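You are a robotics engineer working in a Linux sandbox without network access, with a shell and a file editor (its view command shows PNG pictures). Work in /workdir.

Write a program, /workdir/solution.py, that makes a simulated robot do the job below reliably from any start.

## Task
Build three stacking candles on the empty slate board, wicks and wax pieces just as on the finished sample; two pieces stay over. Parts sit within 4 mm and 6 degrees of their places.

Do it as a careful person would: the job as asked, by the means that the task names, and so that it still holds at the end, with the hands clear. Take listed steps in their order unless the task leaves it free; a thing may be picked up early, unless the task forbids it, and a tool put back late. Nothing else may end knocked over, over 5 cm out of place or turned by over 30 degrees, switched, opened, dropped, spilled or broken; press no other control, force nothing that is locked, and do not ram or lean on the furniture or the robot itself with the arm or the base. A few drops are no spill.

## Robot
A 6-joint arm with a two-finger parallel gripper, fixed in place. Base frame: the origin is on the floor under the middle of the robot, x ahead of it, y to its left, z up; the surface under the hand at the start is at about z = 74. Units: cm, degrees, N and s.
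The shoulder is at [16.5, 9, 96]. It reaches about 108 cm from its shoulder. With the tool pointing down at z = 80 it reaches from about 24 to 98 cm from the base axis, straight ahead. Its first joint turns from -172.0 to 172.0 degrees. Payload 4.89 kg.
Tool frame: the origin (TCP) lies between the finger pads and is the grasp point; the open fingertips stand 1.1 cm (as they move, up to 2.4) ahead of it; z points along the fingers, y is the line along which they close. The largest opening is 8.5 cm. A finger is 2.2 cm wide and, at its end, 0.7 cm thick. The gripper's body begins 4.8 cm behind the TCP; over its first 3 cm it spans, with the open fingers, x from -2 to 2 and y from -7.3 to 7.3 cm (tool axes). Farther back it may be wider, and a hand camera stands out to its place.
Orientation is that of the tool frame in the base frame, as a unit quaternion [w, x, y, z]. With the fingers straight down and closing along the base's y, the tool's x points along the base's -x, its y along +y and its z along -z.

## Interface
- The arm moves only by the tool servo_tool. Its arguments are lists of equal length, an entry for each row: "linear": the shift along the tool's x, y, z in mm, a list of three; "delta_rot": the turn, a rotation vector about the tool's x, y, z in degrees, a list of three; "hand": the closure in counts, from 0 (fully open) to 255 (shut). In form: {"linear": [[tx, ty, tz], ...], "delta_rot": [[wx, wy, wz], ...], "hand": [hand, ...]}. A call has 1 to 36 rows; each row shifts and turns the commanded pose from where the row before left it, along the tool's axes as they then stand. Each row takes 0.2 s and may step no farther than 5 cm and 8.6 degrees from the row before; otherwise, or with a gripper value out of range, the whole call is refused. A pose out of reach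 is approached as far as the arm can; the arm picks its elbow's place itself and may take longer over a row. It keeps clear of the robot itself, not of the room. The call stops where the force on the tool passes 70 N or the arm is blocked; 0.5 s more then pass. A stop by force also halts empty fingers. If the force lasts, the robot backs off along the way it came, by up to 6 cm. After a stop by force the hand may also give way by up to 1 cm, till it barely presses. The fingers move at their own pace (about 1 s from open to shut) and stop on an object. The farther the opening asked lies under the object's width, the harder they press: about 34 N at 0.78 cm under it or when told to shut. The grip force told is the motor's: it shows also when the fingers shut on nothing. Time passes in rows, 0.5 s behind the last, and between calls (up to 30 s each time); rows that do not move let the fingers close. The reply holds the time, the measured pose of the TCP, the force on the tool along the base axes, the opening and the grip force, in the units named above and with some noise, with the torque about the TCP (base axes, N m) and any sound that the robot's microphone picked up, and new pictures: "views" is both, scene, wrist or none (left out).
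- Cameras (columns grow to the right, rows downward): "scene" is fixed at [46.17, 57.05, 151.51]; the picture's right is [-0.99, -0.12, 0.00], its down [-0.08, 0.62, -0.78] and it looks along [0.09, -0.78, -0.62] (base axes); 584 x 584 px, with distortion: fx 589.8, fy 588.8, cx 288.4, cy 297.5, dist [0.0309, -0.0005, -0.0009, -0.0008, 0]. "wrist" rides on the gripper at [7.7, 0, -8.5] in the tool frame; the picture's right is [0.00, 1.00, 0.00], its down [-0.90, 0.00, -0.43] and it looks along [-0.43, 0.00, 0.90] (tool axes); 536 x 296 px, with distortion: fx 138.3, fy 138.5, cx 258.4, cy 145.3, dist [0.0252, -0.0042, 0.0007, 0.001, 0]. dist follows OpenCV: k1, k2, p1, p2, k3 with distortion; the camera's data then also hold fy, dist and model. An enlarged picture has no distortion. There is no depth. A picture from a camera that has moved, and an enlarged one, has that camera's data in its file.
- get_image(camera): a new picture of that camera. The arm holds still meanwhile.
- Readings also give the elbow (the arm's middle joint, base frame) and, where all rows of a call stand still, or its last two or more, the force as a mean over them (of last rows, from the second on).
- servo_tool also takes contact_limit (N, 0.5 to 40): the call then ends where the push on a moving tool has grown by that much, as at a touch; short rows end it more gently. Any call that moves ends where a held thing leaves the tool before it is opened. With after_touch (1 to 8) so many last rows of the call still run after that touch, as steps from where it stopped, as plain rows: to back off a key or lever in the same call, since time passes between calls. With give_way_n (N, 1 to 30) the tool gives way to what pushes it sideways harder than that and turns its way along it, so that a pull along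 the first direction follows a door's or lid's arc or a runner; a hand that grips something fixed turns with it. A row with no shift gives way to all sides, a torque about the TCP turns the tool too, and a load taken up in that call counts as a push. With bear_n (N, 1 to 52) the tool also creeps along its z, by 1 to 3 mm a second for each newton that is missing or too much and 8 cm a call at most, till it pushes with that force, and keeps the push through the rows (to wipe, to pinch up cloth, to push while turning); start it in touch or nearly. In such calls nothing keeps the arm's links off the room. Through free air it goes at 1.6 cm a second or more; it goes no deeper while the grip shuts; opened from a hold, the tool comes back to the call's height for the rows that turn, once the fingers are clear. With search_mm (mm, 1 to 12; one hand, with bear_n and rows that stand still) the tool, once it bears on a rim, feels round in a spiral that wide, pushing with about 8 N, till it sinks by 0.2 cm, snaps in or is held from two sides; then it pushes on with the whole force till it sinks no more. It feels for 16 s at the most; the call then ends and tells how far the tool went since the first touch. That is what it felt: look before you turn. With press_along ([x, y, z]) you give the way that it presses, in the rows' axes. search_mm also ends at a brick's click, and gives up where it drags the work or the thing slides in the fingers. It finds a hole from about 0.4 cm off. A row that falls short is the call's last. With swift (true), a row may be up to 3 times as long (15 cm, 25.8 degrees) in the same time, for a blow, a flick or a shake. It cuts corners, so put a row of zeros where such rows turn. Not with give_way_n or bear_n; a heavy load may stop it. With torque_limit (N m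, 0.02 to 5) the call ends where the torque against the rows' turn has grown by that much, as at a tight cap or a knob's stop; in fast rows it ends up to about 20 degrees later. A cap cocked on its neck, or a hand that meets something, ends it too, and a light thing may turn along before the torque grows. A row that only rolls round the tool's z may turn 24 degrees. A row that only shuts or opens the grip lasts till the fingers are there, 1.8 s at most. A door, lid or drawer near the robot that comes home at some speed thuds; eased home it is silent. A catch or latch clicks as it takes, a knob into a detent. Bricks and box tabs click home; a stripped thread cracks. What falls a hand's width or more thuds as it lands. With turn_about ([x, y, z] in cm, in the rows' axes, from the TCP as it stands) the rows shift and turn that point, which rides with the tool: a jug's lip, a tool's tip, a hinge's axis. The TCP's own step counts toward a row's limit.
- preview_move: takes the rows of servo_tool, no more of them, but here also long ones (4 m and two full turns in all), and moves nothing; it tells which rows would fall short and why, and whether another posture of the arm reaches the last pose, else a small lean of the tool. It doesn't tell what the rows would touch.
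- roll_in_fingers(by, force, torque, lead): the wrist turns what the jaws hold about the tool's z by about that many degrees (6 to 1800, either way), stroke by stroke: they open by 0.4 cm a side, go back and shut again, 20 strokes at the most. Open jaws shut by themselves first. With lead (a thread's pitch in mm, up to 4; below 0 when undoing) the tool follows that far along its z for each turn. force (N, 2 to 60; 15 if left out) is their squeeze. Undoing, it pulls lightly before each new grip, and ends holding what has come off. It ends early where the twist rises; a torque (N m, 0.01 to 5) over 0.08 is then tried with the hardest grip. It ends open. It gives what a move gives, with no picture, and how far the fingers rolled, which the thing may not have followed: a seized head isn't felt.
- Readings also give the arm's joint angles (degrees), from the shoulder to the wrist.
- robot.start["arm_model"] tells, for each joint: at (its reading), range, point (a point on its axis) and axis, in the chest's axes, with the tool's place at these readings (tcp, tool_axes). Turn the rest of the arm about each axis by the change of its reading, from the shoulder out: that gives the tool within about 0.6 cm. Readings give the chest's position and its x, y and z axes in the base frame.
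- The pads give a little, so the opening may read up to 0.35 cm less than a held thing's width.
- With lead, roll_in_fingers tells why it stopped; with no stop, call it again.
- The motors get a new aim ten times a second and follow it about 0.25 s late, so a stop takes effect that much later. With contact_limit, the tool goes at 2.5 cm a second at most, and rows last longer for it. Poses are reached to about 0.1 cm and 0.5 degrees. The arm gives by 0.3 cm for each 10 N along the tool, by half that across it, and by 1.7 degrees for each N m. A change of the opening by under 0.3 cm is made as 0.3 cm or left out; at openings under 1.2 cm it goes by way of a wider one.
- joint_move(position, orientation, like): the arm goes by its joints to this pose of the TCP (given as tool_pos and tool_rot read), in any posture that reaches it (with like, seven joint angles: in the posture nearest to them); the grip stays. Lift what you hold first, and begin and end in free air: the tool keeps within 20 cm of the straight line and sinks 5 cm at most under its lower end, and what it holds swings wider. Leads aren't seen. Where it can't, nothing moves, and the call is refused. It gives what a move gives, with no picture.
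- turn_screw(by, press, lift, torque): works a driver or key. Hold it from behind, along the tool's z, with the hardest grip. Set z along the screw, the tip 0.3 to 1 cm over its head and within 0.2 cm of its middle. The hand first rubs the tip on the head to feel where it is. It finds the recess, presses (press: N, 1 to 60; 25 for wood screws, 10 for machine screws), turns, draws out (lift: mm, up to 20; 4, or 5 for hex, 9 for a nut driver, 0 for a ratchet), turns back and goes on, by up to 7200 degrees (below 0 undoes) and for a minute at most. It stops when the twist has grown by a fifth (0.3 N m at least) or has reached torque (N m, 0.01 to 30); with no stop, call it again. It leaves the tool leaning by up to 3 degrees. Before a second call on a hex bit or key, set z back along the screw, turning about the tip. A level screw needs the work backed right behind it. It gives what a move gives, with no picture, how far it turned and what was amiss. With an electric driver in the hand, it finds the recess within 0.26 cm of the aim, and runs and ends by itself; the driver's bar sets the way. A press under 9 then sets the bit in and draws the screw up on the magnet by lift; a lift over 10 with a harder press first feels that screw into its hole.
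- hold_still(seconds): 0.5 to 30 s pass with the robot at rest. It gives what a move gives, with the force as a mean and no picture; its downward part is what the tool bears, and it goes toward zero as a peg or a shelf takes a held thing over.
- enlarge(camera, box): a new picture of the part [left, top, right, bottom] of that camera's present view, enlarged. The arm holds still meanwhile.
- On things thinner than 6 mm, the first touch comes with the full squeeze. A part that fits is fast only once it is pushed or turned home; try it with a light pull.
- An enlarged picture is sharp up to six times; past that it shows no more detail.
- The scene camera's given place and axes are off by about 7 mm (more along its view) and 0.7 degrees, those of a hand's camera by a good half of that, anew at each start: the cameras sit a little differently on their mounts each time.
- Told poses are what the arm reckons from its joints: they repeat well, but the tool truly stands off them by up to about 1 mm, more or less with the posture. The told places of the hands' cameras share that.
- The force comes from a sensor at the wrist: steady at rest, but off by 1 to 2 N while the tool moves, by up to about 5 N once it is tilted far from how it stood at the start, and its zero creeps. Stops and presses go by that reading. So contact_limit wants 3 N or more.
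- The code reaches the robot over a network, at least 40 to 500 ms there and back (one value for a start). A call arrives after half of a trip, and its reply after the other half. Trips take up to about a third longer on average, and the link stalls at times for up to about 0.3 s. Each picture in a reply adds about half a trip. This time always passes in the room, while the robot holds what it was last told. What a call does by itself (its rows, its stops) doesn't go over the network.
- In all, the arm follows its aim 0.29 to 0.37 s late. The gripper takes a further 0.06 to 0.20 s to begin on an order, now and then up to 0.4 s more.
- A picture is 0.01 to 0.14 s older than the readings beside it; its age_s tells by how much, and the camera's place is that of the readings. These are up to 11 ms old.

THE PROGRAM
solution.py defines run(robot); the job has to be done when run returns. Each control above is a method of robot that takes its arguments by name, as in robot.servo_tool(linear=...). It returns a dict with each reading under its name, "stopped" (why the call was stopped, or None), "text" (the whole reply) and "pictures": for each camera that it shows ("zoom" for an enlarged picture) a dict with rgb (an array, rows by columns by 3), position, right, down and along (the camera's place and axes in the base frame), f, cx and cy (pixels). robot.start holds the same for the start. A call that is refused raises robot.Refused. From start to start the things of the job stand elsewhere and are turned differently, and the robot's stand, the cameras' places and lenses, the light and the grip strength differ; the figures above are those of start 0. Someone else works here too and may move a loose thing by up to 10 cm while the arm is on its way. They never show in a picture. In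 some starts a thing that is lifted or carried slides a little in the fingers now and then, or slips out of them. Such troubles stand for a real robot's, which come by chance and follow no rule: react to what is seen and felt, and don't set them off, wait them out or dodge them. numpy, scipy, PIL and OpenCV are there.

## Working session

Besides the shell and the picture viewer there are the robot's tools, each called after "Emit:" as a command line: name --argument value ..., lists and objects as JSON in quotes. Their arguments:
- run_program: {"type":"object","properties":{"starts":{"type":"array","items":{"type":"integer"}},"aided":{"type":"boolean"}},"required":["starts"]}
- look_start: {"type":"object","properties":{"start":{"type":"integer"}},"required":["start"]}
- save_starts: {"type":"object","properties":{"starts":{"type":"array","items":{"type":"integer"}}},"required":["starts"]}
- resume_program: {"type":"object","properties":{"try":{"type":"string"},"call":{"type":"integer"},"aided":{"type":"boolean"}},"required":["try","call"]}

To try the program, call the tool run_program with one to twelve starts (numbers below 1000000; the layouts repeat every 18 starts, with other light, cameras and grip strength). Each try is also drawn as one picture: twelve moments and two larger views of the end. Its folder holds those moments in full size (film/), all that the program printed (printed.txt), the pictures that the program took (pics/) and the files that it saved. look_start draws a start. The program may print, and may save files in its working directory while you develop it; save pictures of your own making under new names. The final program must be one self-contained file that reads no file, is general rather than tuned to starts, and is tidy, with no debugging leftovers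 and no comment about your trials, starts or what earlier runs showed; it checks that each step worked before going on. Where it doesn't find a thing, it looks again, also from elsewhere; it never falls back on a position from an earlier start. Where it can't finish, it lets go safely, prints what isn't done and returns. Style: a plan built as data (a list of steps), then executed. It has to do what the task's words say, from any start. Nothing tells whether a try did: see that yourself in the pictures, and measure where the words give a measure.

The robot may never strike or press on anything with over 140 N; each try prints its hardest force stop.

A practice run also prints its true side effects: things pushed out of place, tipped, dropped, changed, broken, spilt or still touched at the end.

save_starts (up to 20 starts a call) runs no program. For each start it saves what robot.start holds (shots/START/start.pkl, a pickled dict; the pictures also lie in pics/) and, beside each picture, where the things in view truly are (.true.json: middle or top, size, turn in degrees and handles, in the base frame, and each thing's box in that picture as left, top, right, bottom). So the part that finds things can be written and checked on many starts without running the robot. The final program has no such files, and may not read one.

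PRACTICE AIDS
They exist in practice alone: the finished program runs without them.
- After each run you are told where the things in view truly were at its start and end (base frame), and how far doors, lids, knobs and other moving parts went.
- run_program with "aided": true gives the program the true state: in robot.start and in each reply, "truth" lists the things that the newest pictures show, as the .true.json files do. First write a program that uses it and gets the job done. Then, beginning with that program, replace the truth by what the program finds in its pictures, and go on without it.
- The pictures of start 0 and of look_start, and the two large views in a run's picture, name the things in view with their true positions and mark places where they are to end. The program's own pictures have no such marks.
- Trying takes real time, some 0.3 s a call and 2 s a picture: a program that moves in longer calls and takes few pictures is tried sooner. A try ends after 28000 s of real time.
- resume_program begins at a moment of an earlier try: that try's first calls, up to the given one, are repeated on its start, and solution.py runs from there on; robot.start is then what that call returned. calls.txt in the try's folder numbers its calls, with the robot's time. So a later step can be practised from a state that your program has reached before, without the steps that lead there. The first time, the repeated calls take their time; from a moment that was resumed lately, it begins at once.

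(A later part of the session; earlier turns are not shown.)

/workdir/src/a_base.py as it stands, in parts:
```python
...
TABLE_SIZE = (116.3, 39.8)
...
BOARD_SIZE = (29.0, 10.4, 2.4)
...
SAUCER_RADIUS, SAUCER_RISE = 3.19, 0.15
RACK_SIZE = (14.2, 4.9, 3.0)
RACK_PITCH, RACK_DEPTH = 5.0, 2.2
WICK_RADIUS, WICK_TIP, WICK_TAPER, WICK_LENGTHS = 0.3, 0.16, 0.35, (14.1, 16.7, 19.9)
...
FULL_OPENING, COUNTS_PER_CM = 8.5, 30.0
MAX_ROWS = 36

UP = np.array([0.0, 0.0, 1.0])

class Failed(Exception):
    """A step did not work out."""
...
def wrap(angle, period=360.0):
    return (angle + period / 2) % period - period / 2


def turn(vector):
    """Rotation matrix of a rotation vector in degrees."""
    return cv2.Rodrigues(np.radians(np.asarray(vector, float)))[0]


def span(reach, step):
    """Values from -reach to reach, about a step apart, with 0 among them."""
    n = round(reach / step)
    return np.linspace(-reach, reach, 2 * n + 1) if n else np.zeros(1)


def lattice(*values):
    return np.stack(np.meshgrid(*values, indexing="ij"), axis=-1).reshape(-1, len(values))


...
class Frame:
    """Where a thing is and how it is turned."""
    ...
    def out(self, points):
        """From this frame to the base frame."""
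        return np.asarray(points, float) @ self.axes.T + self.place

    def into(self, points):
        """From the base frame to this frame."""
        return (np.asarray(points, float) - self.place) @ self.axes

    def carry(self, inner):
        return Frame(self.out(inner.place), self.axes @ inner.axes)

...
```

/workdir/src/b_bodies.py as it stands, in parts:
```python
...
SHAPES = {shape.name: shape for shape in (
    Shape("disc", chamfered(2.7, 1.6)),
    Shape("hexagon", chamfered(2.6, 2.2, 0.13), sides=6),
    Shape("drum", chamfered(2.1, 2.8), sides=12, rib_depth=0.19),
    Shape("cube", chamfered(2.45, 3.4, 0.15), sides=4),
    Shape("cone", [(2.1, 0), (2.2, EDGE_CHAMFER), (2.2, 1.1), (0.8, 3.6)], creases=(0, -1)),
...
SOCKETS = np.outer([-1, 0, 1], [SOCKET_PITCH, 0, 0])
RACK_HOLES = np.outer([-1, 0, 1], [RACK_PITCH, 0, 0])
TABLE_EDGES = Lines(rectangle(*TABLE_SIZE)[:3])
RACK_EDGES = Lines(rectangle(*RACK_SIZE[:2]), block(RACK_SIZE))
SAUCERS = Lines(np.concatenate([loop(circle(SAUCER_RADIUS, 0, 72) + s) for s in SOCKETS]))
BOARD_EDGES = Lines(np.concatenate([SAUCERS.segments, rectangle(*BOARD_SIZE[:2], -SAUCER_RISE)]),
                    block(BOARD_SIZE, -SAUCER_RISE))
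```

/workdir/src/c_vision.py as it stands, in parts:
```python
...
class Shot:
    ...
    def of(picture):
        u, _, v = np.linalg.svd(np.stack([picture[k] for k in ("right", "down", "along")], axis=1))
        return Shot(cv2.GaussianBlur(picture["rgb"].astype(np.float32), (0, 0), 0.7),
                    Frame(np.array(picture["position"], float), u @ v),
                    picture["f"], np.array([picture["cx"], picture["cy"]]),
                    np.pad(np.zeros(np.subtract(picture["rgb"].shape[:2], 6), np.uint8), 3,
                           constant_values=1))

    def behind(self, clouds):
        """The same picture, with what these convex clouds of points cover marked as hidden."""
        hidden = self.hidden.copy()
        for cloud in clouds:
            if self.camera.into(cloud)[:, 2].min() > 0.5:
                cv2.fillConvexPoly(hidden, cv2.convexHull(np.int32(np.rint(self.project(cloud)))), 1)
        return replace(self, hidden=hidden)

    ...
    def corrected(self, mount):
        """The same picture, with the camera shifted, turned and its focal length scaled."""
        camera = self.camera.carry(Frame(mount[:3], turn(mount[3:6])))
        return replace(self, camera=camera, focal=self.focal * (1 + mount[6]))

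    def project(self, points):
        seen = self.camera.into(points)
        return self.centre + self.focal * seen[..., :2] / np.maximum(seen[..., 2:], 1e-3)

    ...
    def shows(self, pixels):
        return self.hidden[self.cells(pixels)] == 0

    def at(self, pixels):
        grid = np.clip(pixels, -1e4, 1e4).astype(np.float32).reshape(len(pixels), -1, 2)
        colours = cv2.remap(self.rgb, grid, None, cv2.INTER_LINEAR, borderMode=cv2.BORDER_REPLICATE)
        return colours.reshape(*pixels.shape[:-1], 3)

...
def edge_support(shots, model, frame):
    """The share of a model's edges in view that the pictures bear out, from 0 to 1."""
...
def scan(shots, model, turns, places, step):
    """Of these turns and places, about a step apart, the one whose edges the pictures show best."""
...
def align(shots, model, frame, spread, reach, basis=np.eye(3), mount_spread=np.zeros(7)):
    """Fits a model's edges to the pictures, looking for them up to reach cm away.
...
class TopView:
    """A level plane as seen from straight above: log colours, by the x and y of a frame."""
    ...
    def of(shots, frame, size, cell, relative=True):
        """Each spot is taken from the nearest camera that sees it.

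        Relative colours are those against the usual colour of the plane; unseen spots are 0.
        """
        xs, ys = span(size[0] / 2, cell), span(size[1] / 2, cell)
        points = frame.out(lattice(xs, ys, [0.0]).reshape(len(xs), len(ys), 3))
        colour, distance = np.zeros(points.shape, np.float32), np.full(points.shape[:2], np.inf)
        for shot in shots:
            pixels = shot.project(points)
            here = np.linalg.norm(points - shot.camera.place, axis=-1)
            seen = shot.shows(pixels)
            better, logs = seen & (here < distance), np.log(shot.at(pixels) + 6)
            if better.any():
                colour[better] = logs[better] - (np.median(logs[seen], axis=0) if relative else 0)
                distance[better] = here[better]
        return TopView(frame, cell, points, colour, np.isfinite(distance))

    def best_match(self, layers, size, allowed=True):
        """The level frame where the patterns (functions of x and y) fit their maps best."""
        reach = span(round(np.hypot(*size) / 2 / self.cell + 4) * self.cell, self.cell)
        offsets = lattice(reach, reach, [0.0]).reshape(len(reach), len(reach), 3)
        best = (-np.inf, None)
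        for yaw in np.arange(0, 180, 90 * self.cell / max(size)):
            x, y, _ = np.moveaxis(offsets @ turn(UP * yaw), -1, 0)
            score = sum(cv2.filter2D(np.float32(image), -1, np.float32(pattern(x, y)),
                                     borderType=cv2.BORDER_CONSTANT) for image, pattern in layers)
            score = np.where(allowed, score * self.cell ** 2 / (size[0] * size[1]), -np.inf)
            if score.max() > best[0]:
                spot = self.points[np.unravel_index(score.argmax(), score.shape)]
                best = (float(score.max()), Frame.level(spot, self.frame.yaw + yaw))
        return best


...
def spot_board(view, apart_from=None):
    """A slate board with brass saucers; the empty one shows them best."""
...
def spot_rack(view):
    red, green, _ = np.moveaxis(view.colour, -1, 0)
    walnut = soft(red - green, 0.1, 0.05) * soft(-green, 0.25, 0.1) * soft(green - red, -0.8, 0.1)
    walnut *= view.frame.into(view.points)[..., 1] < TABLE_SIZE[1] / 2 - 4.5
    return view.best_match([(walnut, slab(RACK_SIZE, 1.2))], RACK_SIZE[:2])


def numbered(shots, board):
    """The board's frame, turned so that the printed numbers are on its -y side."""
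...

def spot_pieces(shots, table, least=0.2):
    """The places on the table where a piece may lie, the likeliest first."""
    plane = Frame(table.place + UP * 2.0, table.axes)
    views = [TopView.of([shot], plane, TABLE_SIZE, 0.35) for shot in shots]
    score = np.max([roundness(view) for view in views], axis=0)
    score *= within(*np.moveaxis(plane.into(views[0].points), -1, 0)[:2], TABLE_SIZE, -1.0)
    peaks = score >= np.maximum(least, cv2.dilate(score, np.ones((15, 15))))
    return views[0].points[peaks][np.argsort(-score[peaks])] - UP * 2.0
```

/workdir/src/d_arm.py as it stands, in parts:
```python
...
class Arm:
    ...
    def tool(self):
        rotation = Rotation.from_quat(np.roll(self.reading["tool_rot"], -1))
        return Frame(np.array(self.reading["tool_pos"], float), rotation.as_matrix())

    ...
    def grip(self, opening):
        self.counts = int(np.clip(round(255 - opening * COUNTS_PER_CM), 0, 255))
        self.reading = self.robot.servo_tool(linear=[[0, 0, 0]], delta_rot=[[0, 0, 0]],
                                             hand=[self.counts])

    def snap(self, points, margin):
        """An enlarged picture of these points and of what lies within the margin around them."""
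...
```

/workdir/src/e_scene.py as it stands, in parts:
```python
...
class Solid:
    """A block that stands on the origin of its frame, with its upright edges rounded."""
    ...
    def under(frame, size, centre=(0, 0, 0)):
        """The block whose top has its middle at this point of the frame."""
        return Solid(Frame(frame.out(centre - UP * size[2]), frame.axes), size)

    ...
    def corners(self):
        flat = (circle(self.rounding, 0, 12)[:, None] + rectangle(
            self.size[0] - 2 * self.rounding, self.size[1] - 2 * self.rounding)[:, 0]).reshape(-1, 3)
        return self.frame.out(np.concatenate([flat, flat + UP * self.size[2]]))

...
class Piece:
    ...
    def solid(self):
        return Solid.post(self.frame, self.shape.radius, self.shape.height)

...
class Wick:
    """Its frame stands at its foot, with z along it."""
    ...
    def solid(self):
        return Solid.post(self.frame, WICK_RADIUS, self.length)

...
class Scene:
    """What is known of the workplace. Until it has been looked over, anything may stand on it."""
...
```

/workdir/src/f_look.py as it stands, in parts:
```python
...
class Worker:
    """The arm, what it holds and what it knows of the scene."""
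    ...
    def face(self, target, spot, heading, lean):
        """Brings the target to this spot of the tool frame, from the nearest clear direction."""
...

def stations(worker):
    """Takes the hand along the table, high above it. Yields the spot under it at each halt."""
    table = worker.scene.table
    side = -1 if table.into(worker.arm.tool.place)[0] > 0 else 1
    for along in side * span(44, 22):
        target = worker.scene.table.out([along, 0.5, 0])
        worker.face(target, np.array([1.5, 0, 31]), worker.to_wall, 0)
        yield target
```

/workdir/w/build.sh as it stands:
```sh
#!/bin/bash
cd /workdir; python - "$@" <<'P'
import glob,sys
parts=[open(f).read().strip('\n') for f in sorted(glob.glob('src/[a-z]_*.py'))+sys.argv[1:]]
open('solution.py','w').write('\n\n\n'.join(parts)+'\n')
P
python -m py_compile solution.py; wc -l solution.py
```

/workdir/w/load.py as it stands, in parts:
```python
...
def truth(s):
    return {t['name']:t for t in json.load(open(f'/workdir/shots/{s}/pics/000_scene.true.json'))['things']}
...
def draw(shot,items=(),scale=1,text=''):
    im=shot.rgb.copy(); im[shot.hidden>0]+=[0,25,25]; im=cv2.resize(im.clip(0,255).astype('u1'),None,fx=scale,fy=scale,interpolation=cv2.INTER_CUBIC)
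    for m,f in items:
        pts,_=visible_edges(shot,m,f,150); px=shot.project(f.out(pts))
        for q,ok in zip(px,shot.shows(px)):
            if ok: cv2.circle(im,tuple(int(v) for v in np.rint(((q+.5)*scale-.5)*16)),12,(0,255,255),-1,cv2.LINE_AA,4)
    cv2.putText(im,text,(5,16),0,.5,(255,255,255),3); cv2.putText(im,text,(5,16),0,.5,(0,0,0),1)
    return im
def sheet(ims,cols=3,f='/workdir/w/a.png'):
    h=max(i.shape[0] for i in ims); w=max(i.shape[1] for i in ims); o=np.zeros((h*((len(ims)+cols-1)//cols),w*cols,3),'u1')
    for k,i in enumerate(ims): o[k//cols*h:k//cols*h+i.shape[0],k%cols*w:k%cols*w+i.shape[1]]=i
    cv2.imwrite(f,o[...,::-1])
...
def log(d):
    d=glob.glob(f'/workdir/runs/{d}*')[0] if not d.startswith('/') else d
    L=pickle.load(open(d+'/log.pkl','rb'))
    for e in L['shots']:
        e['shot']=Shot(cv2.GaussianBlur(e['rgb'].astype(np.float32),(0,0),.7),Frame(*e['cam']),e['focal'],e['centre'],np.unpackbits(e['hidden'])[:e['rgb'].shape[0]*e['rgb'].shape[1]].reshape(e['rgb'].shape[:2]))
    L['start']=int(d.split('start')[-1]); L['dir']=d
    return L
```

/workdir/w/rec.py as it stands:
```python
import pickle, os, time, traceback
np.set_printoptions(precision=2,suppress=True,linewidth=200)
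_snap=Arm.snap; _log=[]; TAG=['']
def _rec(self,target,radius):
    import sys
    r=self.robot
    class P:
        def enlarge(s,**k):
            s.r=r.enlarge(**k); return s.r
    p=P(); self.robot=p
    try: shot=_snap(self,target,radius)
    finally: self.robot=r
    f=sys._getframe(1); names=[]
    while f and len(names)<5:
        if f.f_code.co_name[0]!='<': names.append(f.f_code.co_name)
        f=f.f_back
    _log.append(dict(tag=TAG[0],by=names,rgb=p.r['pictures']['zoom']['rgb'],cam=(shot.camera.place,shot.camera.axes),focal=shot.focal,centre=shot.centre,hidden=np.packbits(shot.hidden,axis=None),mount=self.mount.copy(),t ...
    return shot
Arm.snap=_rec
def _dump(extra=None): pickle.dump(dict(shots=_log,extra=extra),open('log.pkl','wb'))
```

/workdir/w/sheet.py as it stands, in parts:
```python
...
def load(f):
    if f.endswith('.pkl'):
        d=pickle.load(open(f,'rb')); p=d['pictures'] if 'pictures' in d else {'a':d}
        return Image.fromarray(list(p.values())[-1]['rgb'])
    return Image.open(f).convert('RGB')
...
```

View /workdir/w/a.png

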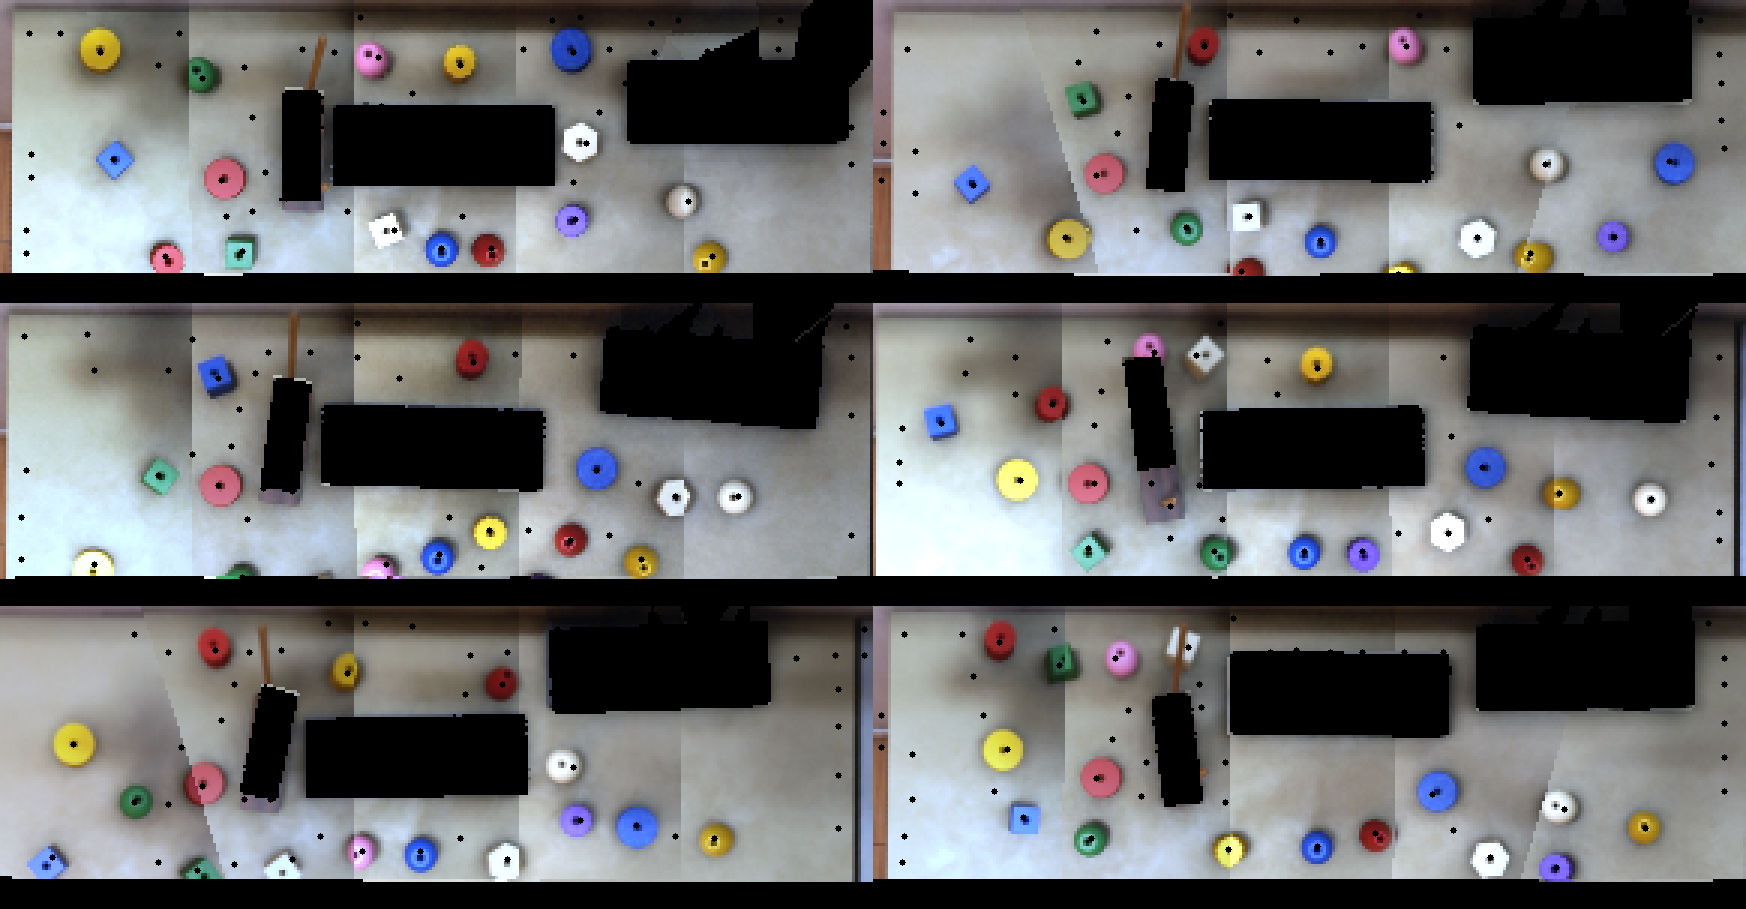

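```bash
cd /workdir; python - <<'E'
p='/workdir/src/c_vision.py'; s=open(p).read()
a=s.index('        """Each spot is taken from the nearest'); b=s.index("    def best_match")
s=s[:a]+'''        """The mean of the pictures; relative colours are those against the plane's usual one."""
        xs, ys = span(size[0] / 2, cell), span(size[1] / 2, cell)
        points = frame.out(lattice(xs, ys, [0.0]).reshape(len(xs), len(ys), 3))
        colour, weight = np.zeros(points.shape), np.zeros((len(xs), len(ys), 1))
        for shot in shots:
            pixels = shot.project(points)
            seen, logs = shot.shows(pixels), np.log(shot.at(pixels) + 6)
            if seen.any():
                share = (seen / ((points - shot.camera.place) ** 2).sum(axis=-1))[..., None]
                colour += share * (logs - relative * np.median(logs[seen], axis=0))
                weight += share
        return TopView(frame, cell, points, colour / np.maximum(weight, 1e-12), weight[..., 0] > 0)

'''+s[b:]
s=s.replace("def spot_pieces(shots, table, least=0.2)","def spot_pieces(shots, table, least=0.33)")
open(p,'w').write(s)

p='/workdir/src/f_look.py'; s=open(p).read()
a=s.index("def stations")
s=s[:a]+'''def stations(worker):
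    """Takes the hand along the table, high above it. Yields how far along it is at each halt."""
    side = -1 if worker.scene.table.into(worker.arm.tool.place)[0] > 0 else 1
    for along in side * span(44, 22):
        target = worker.scene.table.out([along, 0.5, 0])
        worker.face(target, np.array([1.5, 0, 31]), worker.to_wall, 0)
        yield along


def overview(worker):
    """Wide pictures of the whole table."""
    if worker.arm.opening < FULL_OPENING - 0.5:
        worker.arm.grip(FULL_OPENING)
    depth = TABLE_SIZE[1] / 2
    return [worker.arm.snap(worker.scene.table.out([[along, -depth, 3], [along, depth, 3]]), 3)
            for along in stations(worker)]


def table_view(shots, table, height):
    return TopView.of(shots, Frame(table.place + UP * height, table.axes), TABLE_SIZE, 0.5)


def fit_flat(shots, model, frame, reach):
    """Fits a thing that lies level at a known height."""
    return align(shots, model, frame, (reach, reach, 0, 0, 0, 4 * reach), reach)[0]


def find_rack(shots, scene):
    boards = [Solid.under(frame, BOARD_SIZE).corners() for frame in (scene.board, scene.sample)]
    view = table_view([shot.behind(boards) for shot in shots], scene.table, RACK_SIZE[2])
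    rack = spot_rack(view)[1]
    rack = scan(shots, RACK_EDGES, [turn(UP * a) @ rack.axes for a in span(6, 3)],
                rack.out(lattice(span(4, 0.5), span(1, 0.5), [0.0])), 0.5)
    return fit_flat(shots, RACK_EDGES, rack, 0.5)


def find_stands(worker):
    """Finds the table, the empty board, the sample and the rack."""
    scene, shots = worker.scene, overview(worker)
    view = table_view(shots, scene.table, BOARD_SIZE[2])
    board = spot_board(view)[1]
    sample = spot_board(view, apart_from=board)[1]
    board, mount = align(shots, BOARD_EDGES, board, (1, 1, 0, 0, 0, 3), 1, mount_spread=MOUNT_SPREAD)
    shots = [shot.corrected(mount) for shot in shots]
    if edge_support(shots, BOARD_EDGES, board) < 0.5:
        raise Failed("the empty board is not in view")
    scene.table = align(shots, TABLE_EDGES, scene.table, (3, 3, 0, 0, 0, 2), 4)[0]
    scene.board = numbered(shots, board)
    scene.sample = numbered(shots, fit_flat(shots, BOARD_EDGES, sample, 1.0))
    scene.rack = find_rack(shots, scene)
    scene.things = [Wick(max(WICK_LENGTHS), scene.rack.carry(Frame(hole - UP * RACK_DEPTH)))
                    for hole in RACK_HOLES]
    worker.arm.mount = worker.arm.mount + mount


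def calibrate(worker):
    """Finds how the hand camera truly sits, from the saucers as seen from several sides."""
    scene, shots = worker.scene, []
    for swing, lean, spot in ((65, 15, (-1, 0, 14)), (35, 30, (3.5, 0, 12)), (0, 35, (4.5, 0, 11.5)),
                              (0, 0, (-3, 0, 12)), (0, -15, (-6.5, 0, 13)), (-35, 30, (7, 0, 19)),
                              (-65, 10, (1, 0, 22))):
        worker.face(scene.board.place, np.array(spot, float), worker.to_wall + swing, lean)
        shots.append(worker.arm.snap(scene.board.out(SOCKETS), SAUCER_RADIUS + 1))
    board, mount = align(shots, SAUCERS, scene.board, (0.5, 0.5, 0.1, 0, 0, 1), 0.6,
                         mount_spread=MOUNT_SPREAD)
    if edge_support([shot.corrected(mount) for shot in shots], SAUCERS, board) < 0.6:
        raise Failed("the pictures of the saucers do not agree")
    scene.board, worker.arm.mount = board, worker.arm.mount + mount


def turns_of(shape, step=8):
    return [turn(UP * yaw) for yaw in np.arange(0, max(shape.period, 1), step)]


def fit_piece(shots, shape, place, reach):
    """Where a piece of this shape would stand upright near that place, and how well it fits."""
    step = max(reach / 4, 0.15)
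    places = place + lattice(span(reach, step), span(reach, step), [0.0])
    frame = scan(shots, shape, turns_of(shape), places, step)
    frame = align(shots, shape, frame, (0.3, 0.3, 0, 0, 0, 8 * bool(shape.sides)), step)[0]
    return edge_support(shots, shape, frame), frame


def find_pieces(worker):
    """Looks closely, from two sides, at each place where the wide pictures show something round."""
    scene = worker.scene
    stands = [solid.corners() for solid in scene.stands()]
    places = spot_pieces([shot.behind(stands) for shot in overview(worker)], scene.table)
    shots = [[] for _ in places]
    for along in stations(worker):
        for place, views in zip(places, shots):
            if abs(np.clip(scene.table.into(place)[0], -43, 43) - along) < 22.1:
                views.append(worker.arm.snap(place + UP * 2, 4.5).behind(stands))
    return places, shots


def wick_shots(worker, frame, points, heading, swing):
    """Pictures of these points from the left and from the right."""
    shots = []
    for side in (-1, 1):
        worker.face(np.mean(points, axis=0), np.array([0.0, 0, 14]), heading + side * swing, 25)
        shots.append(worker.arm.snap(points, 1.5))
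    return shots
'''
open(p,'w').write(s)
p='/workdir/src/a_base.py'; s=open(p).read()
s=s.replace("MAX_ROWS = 36\n","MAX_ROWS = 36\nMOUNT_SPREAD = (0.4, 0.4, 0.4, 0.5, 0.5, 0.5, 0.008)  # the camera's place, turn and focal length\n")
open(p,'w').write(s)
E
cat > w/d1.py <<'E'
def run(robot):
    t=time.time(); w=Worker(robot); t0=w.scene.table; sc=w.scene; P=None
    try:
        TAG[0]='stands'; find_stands(w); print(w.arm.mount, sc.board.place, sc.board.yaw)
        TAG[0]='cal'; calibrate(w); print(w.arm.mount, sc.board.place, sc.board.yaw)
        TAG[0]='rack'; wick_shots(w,sc.rack,np.concatenate([sc.rack.out(RACK_HOLES),sc.rack.out(RACK_HOLES)+UP*17.7]),w.to_wall,40)
        TAG[0]='pieces'; P,S=find_pieces(w); print(len(P))
        TAG[0]='sample'
        for k in (2,1,0):
            foot=sc.sample.out(SOCKETS[k])
            w.face(foot+UP*8,np.array([0.,0,11]),sc.sample.yaw+90,35)
            w.arm.snap([foot,foot+UP*18.4],2.5); w.arm.snap([foot,foot+UP*8],2.2); w.arm.snap([foot+UP*8,foot+UP*16],2.2)
        r=robot.enlarge(camera='wrist',box=[200,60,260,200]); print(r['pictures']['zoom']['rgb'].shape,r['pictures']['zoom']['f'])
    except Failed: traceback.print_exc()
    _dump({k:(f.place,f.axes) for k,f in dict(t0=t0,table=sc.table,board=sc.board,sample=sc.sample,rack=sc.rack).items() if f}|dict(P=P)); print(time.time()-t)
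E
w/build.sh w/rec.py w/d1.py
```

```text
1059 solution.py
```

Emit:
run_program --starts '[3,16]'

```text
start 3: the program ran to its end; ended at 81 s after 90 calls; force stops 0; side effects: none; picture: runs/010_start3/film.png
truly, at the start (base frame, cm): slate candle board middle [52.7, -41.5, 75.2], turned -134.0 degrees; short wooden wick middle [65.9, -25.1, 81.9], turned -126.0 degrees; blue wax disc middle [34.7, -56.1, 74.8], turned 52.0 degrees; cream wax cube middle [71.3, -39.2, 75.7], turned 45.0 degrees; red ribbed wax drum middle [81.4, -20.7, 75.4], turned 88.0 degrees; yellow wax cone middle [25.0, -60.9, 75.8], turned 65.0 degrees; long wooden wick middle [69.9, -27.6, 84.7], turned -126.0 degrees; green wax cube middle [64.0, -10.8, 75.7], turned -140.0 degrees; cream wax ball middle [16.2, -68.7, 75.9], turned 177.0 degrees; yellow ribbed wax drum middle [60.1, -49.4, 75.4], turned 135.0 degrees; blue wax cube middle [90.0, -8.5, 75.7], turned -166.0 degrees; pink wax ball middle [77.0, -34.8, 75.9], turned 161.0 degrees; medium wooden wick middle [61.9, -22.2, 83.2], turned -126.0 degrees; purple ribbed wax drum middle [38.0, -36.3, 75.4], turned -152.0 degrees; yellow wax disc middle [77.6, -10.5, 74.8], turned -65.0 degrees; green wax ball middle [51.9, -22.4, 75.9], turned -134.0 degrees
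truly, at the end (base frame, cm): slate candle board middle [52.7, -41.5, 75.2], turned -134.0 degrees; short wooden wick middle [65.9, -25.1, 81.9], turned -126.0 degrees; blue wax disc middle [34.7, -56.1, 74.8], turned 52.0 degrees; cream wax cube middle [71.3, -39.2, 75.7], turned 45.0 degrees; red ribbed wax drum middle [81.4, -20.7, 75.4], turned 88.0 degrees; yellow wax cone middle [25.0, -60.9, 75.8], turned 65.0 degrees; long wooden wick middle [69.9, -27.6, 84.7], turned -126.0 degrees; green wax cube middle [64.0, -10.8, 75.7], turned -140.0 degrees; cream wax ball middle [16.2, -68.7, 75.9], turned 177.0 degrees; yellow ribbed wax drum middle [60.1, -49.4, 75.4], turned 135.0 degrees; blue wax cube middle [90.0, -8.5, 75.7], turned -166.0 degrees; pink wax ball middle [77.0, -34.8, 75.9], turned 161.0 degrees; medium wooden wick middle [61.9, -22.2, 83.2], turned -126.0 degrees; purple ribbed wax drum middle [38.0, -36.3, 75.4], turned -152.0 degrees; yellow wax disc middle [77.6, -10.5, 74.8], turned -65.0 degrees; green wax ball middle [51.9, -22.4, 75.9], turned -134.0 degrees
[-0.   -0.    0.1  -0.01 -0.06  0.04  0.  ] [ 52.89 -41.58  76.4 ] -133.85239272133595
[-0.05 -0.28 -0.03  0.04 -0.08  0.04  0.  ] [ 52.73 -41.43  76.36] -133.90957916608016
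17
(294, 536, 3) 292.1
114.41576433181763

start 16: the program ran to its end; ended at 113 s after 88 calls; force stops 0; side effects: none; picture: runs/010_start16/film.png
truly, at the start (base frame, cm): slate candle board middle [70.4, -50.5, 75.2], turned 38.0 degrees; short wooden wick middle [80.9, -30.9, 81.9], turned -132.0 degrees; blue wax disc middle [51.8, -49.1, 74.8], turned 62.0 degrees; cream wax cube middle [66.0, -21.3, 75.7], turned -98.0 degrees; red ribbed wax drum middle [93.1, -31.7, 75.4], turned -125.0 degrees; yellow wax cone middle [33.0, -54.7, 75.8], turned -106.0 degrees; long wooden wick middle [84.7, -33.7, 84.7], turned -132.0 degrees; green wax cube middle [59.5, -26.9, 75.7], turned -162.0 degrees; cream wax ball middle [25.0, -64.0, 75.9], turned -129.0 degrees; yellow ribbed wax drum middle [48.0, -38.9, 75.4], turned -117.0 degrees; blue wax cube middle [87.4, -3.9, 75.7], turned 129.0 degrees; pink wax ball middle [56.5, -42.5, 75.9], turned -176.0 degrees; medium wooden wick middle [77.3, -27.6, 83.2], turned -132.0 degrees; purple ribbed wax drum middle [47.5, -58.4, 75.4], turned -129.0 degrees; yellow wax disc middle [94.4, -21.9, 74.8], turned -113.0 degrees; green wax ball middle [80.3, -9.5, 75.9], turned 45.0 degrees
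truly, at the end (base frame, cm): slate candle board middle [70.4, -50.5, 75.2], turned 38.0 degrees; short wooden wick middle [80.9, -30.9, 81.9], turned -132.0 degrees; blue wax disc middle [51.8, -49.1, 74.8], turned 62.0 degrees; cream wax cube middle [66.0, -21.3, 75.7], turned -98.0 degrees; red ribbed wax drum middle [93.1, -31.7, 75.4], turned -125.0 degrees; yellow wax cone middle [33.0, -54.7, 75.8], turned -106.0 degrees; long wooden wick middle [84.7, -33.7, 84.7], turned -132.0 degrees; green wax cube middle [59.5, -26.9, 75.7], turned -162.0 degrees; yellow ribbed wax drum middle [48.0, -38.9, 75.4], turned -117.0 degrees; blue wax cube middle [87.4, -3.9, 75.7], turned 129.0 degrees; pink wax ball middle [56.5, -42.5, 75.9], turned -176.0 degrees; medium wooden wick middle [77.3, -27.6, 83.2], turned -132.0 degrees; purple ribbed wax drum middle [47.5, -58.4, 75.4], turned -129.0 degrees; yellow wax disc middle [94.4, -21.9, 74.8], turned -113.0 degrees; green wax ball middle [80.3, -9.5, 75.9], turned 45.0 degrees; cream wax hexagon middle [35.7, -66.6, 75.1], turned -44.0 degrees
[-0.02  0.04 -0.09 -0.07  0.01 -0.42 -0.  ] [ 70.33 -50.61  76.4 ] 37.737970540384225
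[ 0.09  0.1  -0.08  0.27 -0.   -0.45 -0.  ] [ 70.36 -50.46  76.28] 37.85643335492372
16
(294, 536, 3) 292.1
139.98972582817078
```

```bash
cd /workdir; cat > w/t.py <<'E'
exec(open('/workdir/w/load.py').read())
L=log('010_start16'); X={k:Frame(*v) for k,v in L['extra'].items() if k!='P'}; sc=Scene(X['table'],X['board'],X['sample'],X['rack'])
print(sc.table.into(sc.board.place),sc.table.into(sc.sample.place))
ims=[]
for e in L['shots']:
    if e['tag'] in('cal',): ims.append(draw(e['shot'],[(SAUCERS,sc.board)]))
    if e['tag']=='rack': ims.append(draw(e['shot'],[(RACK_EDGES,sc.rack)]))
    if e['tag']=='sample': ims.append(draw(e['shot'],[(BOARD_EDGES,sc.sample)]))
sheet(ims,3)
E
python w/t.py
```

```text
[-0.88 10.1   2.28] [37.87 11.21  2.4 ]
```

View /workdir/w/a.png

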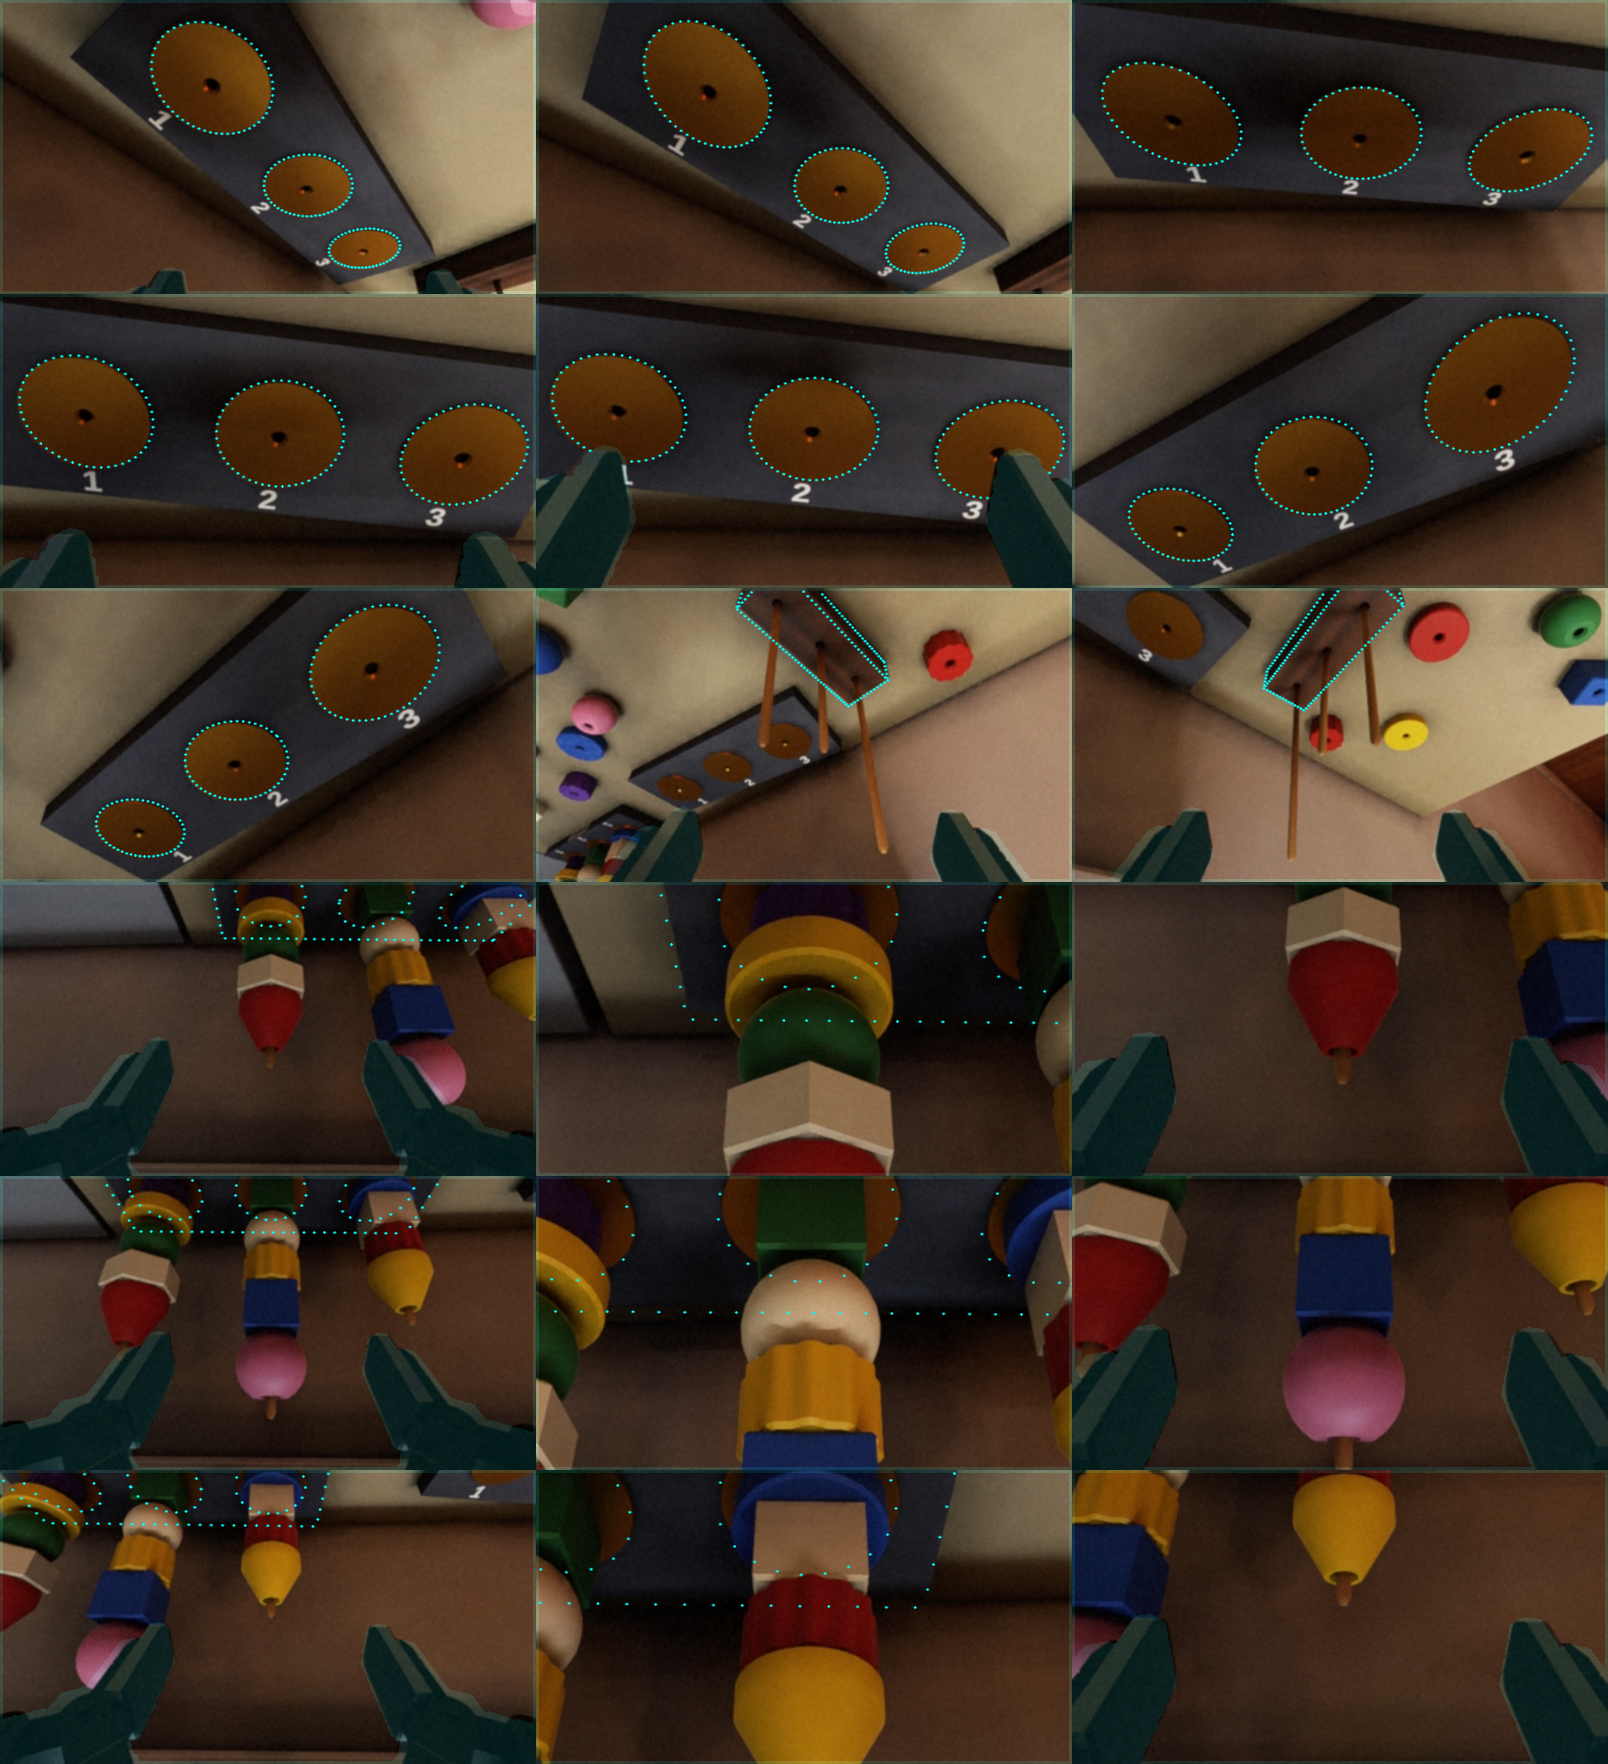

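```bash
cd /workdir; cat > w/ident.py <<'E'
exec(open('/workdir/w/load.py').read())
ims=[]
for d in sys.argv[1:]:
    L=log(d); X={k:Frame(*v) for k,v in L['extra'].items() if k!='P'}; sc=Scene(X['table'],X['board'],X['sample'],X['rack']); T=truth(L['start']%18)
    stands=[s.corners() for s in sc.stands()]
    for p in L['extra']['P']:
        S=[e['shot'].behind(stands) for e in L['shots'] if e['tag']=='pieces' and e['target'].shape==(3,) and np.linalg.norm(e['target']-p-UP*2)<.01]
        t=time.time(); F={n:fit_piece(S,sh,p,1.2) for n,sh in SHAPES.items()}
        o=sorted(F,key=lambda n:-F[n][0]); f=F[o[0]][1]
        tr=min(T.values(),key=lambda t:np.linalg.norm(np.array(t['centre'][:2])-p[:2])); e=f.place[:2]-tr['centre'][:2]
        print(len(S),' '.join(f'{n}:{F[n][0]:.2f}' for n in o[:3]),*((tr['name'],e,round(wrap(f.yaw-tr['yaw'],SHAPES[o[0]].period or 1e-3),1)) if np.linalg.norm(e)<3 else ()),round(time.time()-t,1))
        ims+=[draw(s,[(SHAPES[o[0]],f)])[30:-30,150:-150] for s in S[:2]]
sheet(ims,8)
E
python w/ident.py 010_start3 010_start16
```

```text
2 cone:0.91 ball:0.25 disc:0.21 0.9
2 ball:0.82 cone:0.26 hexagon:0.26 0.8
2 cone:0.88 hexagon:0.24 disc:0.22 yellow wax cone [0.01 0.09] 0.0 0.8
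2 drum:0.62 cube:0.24 hexagon:0.24 red ribbed wax drum [0.02 0.04] 0.3 0.8
2 ball:0.88 hexagon:0.30 drum:0.28 green wax ball [-0.05  0.07] -0.0 0.8
2 drum:0.56 cube:0.25 cone:0.25 yellow ribbed wax drum [-0.04  0.04] 1.0 0.8
2 ball:0.76 drum:0.33 hexagon:0.27 pink wax ball [-0.    0.12] -0.0 0.8
2 drum:0.64 cone:0.30 cube:0.28 purple ribbed wax drum [0.05 0.13] 0.0 0.8
2 cube:0.84 ball:0.24 drum:0.23 blue wax cube [0.04 0.05] 0.1 0.8
2 disc:0.74 hexagon:0.21 cone:0.18 blue wax disc [-0.01  0.08] 0.0 0.8
2 disc:0.70 cone:0.20 hexagon:0.18 yellow wax disc [-0.02  0.08] 0.0 0.8
2 disc:0.72 hexagon:0.20 cone:0.18 0.8
2 hexagon:0.64 disc:0.25 ball:0.24 0.8
2 cube:0.66 drum:0.28 hexagon:0.25 cream wax cube [0.01 0.07] 0.4 0.8
2 ball:0.84 drum:0.37 cone:0.32 cream wax ball [-0.02  0.07] -0.0 0.9
2 cube:0.80 cone:0.29 ball:0.27 green wax cube [-0.    0.08] -0.2 0.9
2 cube:0.12 disc:0.10 ball:0.09 0.6
2 cone:0.85 ball:0.36 hexagon:0.30 0.6
2 cone:0.85 drum:0.31 ball:0.30 yellow wax cone [-0.02  0.08] 0.0 0.8
2 ball:0.85 drum:0.32 hexagon:0.32 0.7
2 ball:0.81 drum:0.33 cone:0.33 green wax ball [-0.09  0.09] 0.0 0.7
2 drum:0.62 cone:0.32 ball:0.32 red ribbed wax drum [-0.1   0.12] 0.3 0.9
2 drum:0.67 cube:0.35 cone:0.33 yellow ribbed wax drum [-0.08  0.1 ] 0.0 1.0
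2 disc:0.71 ball:0.31 cone:0.30 yellow wax disc [-0.13  0.06] 0.0 0.9
2 drum:0.67 ball:0.36 hexagon:0.34 purple ribbed wax drum [-0.06  0.08] -0.2 0.9
2 cube:0.45 ball:0.31 cone:0.29 green wax cube [-0.51 -0.75] -0.2 1.0
2 disc:0.75 hexagon:0.29 drum:0.26 blue wax disc [-0.04  0.03] 0.0 1.0
2 hexagon:0.76 disc:0.34 cone:0.33 1.0
2 disc:0.68 cone:0.28 hexagon:0.28 1.0
2 ball:0.92 cone:0.38 drum:0.38 cream wax ball [-0.05  0.1 ] -0.0 1.0
2 ball:0.86 drum:0.40 hexagon:0.35 pink wax ball [-0.02  0.08] -0.0 1.0
2 cube:0.74 drum:0.35 cone:0.34 blue wax cube [-0.06  0.07] 0.3 1.0
2 cube:0.79 cone:0.37 hexagon:0.35 cream wax cube [-0.03  0.01] 0.1 1.0
```

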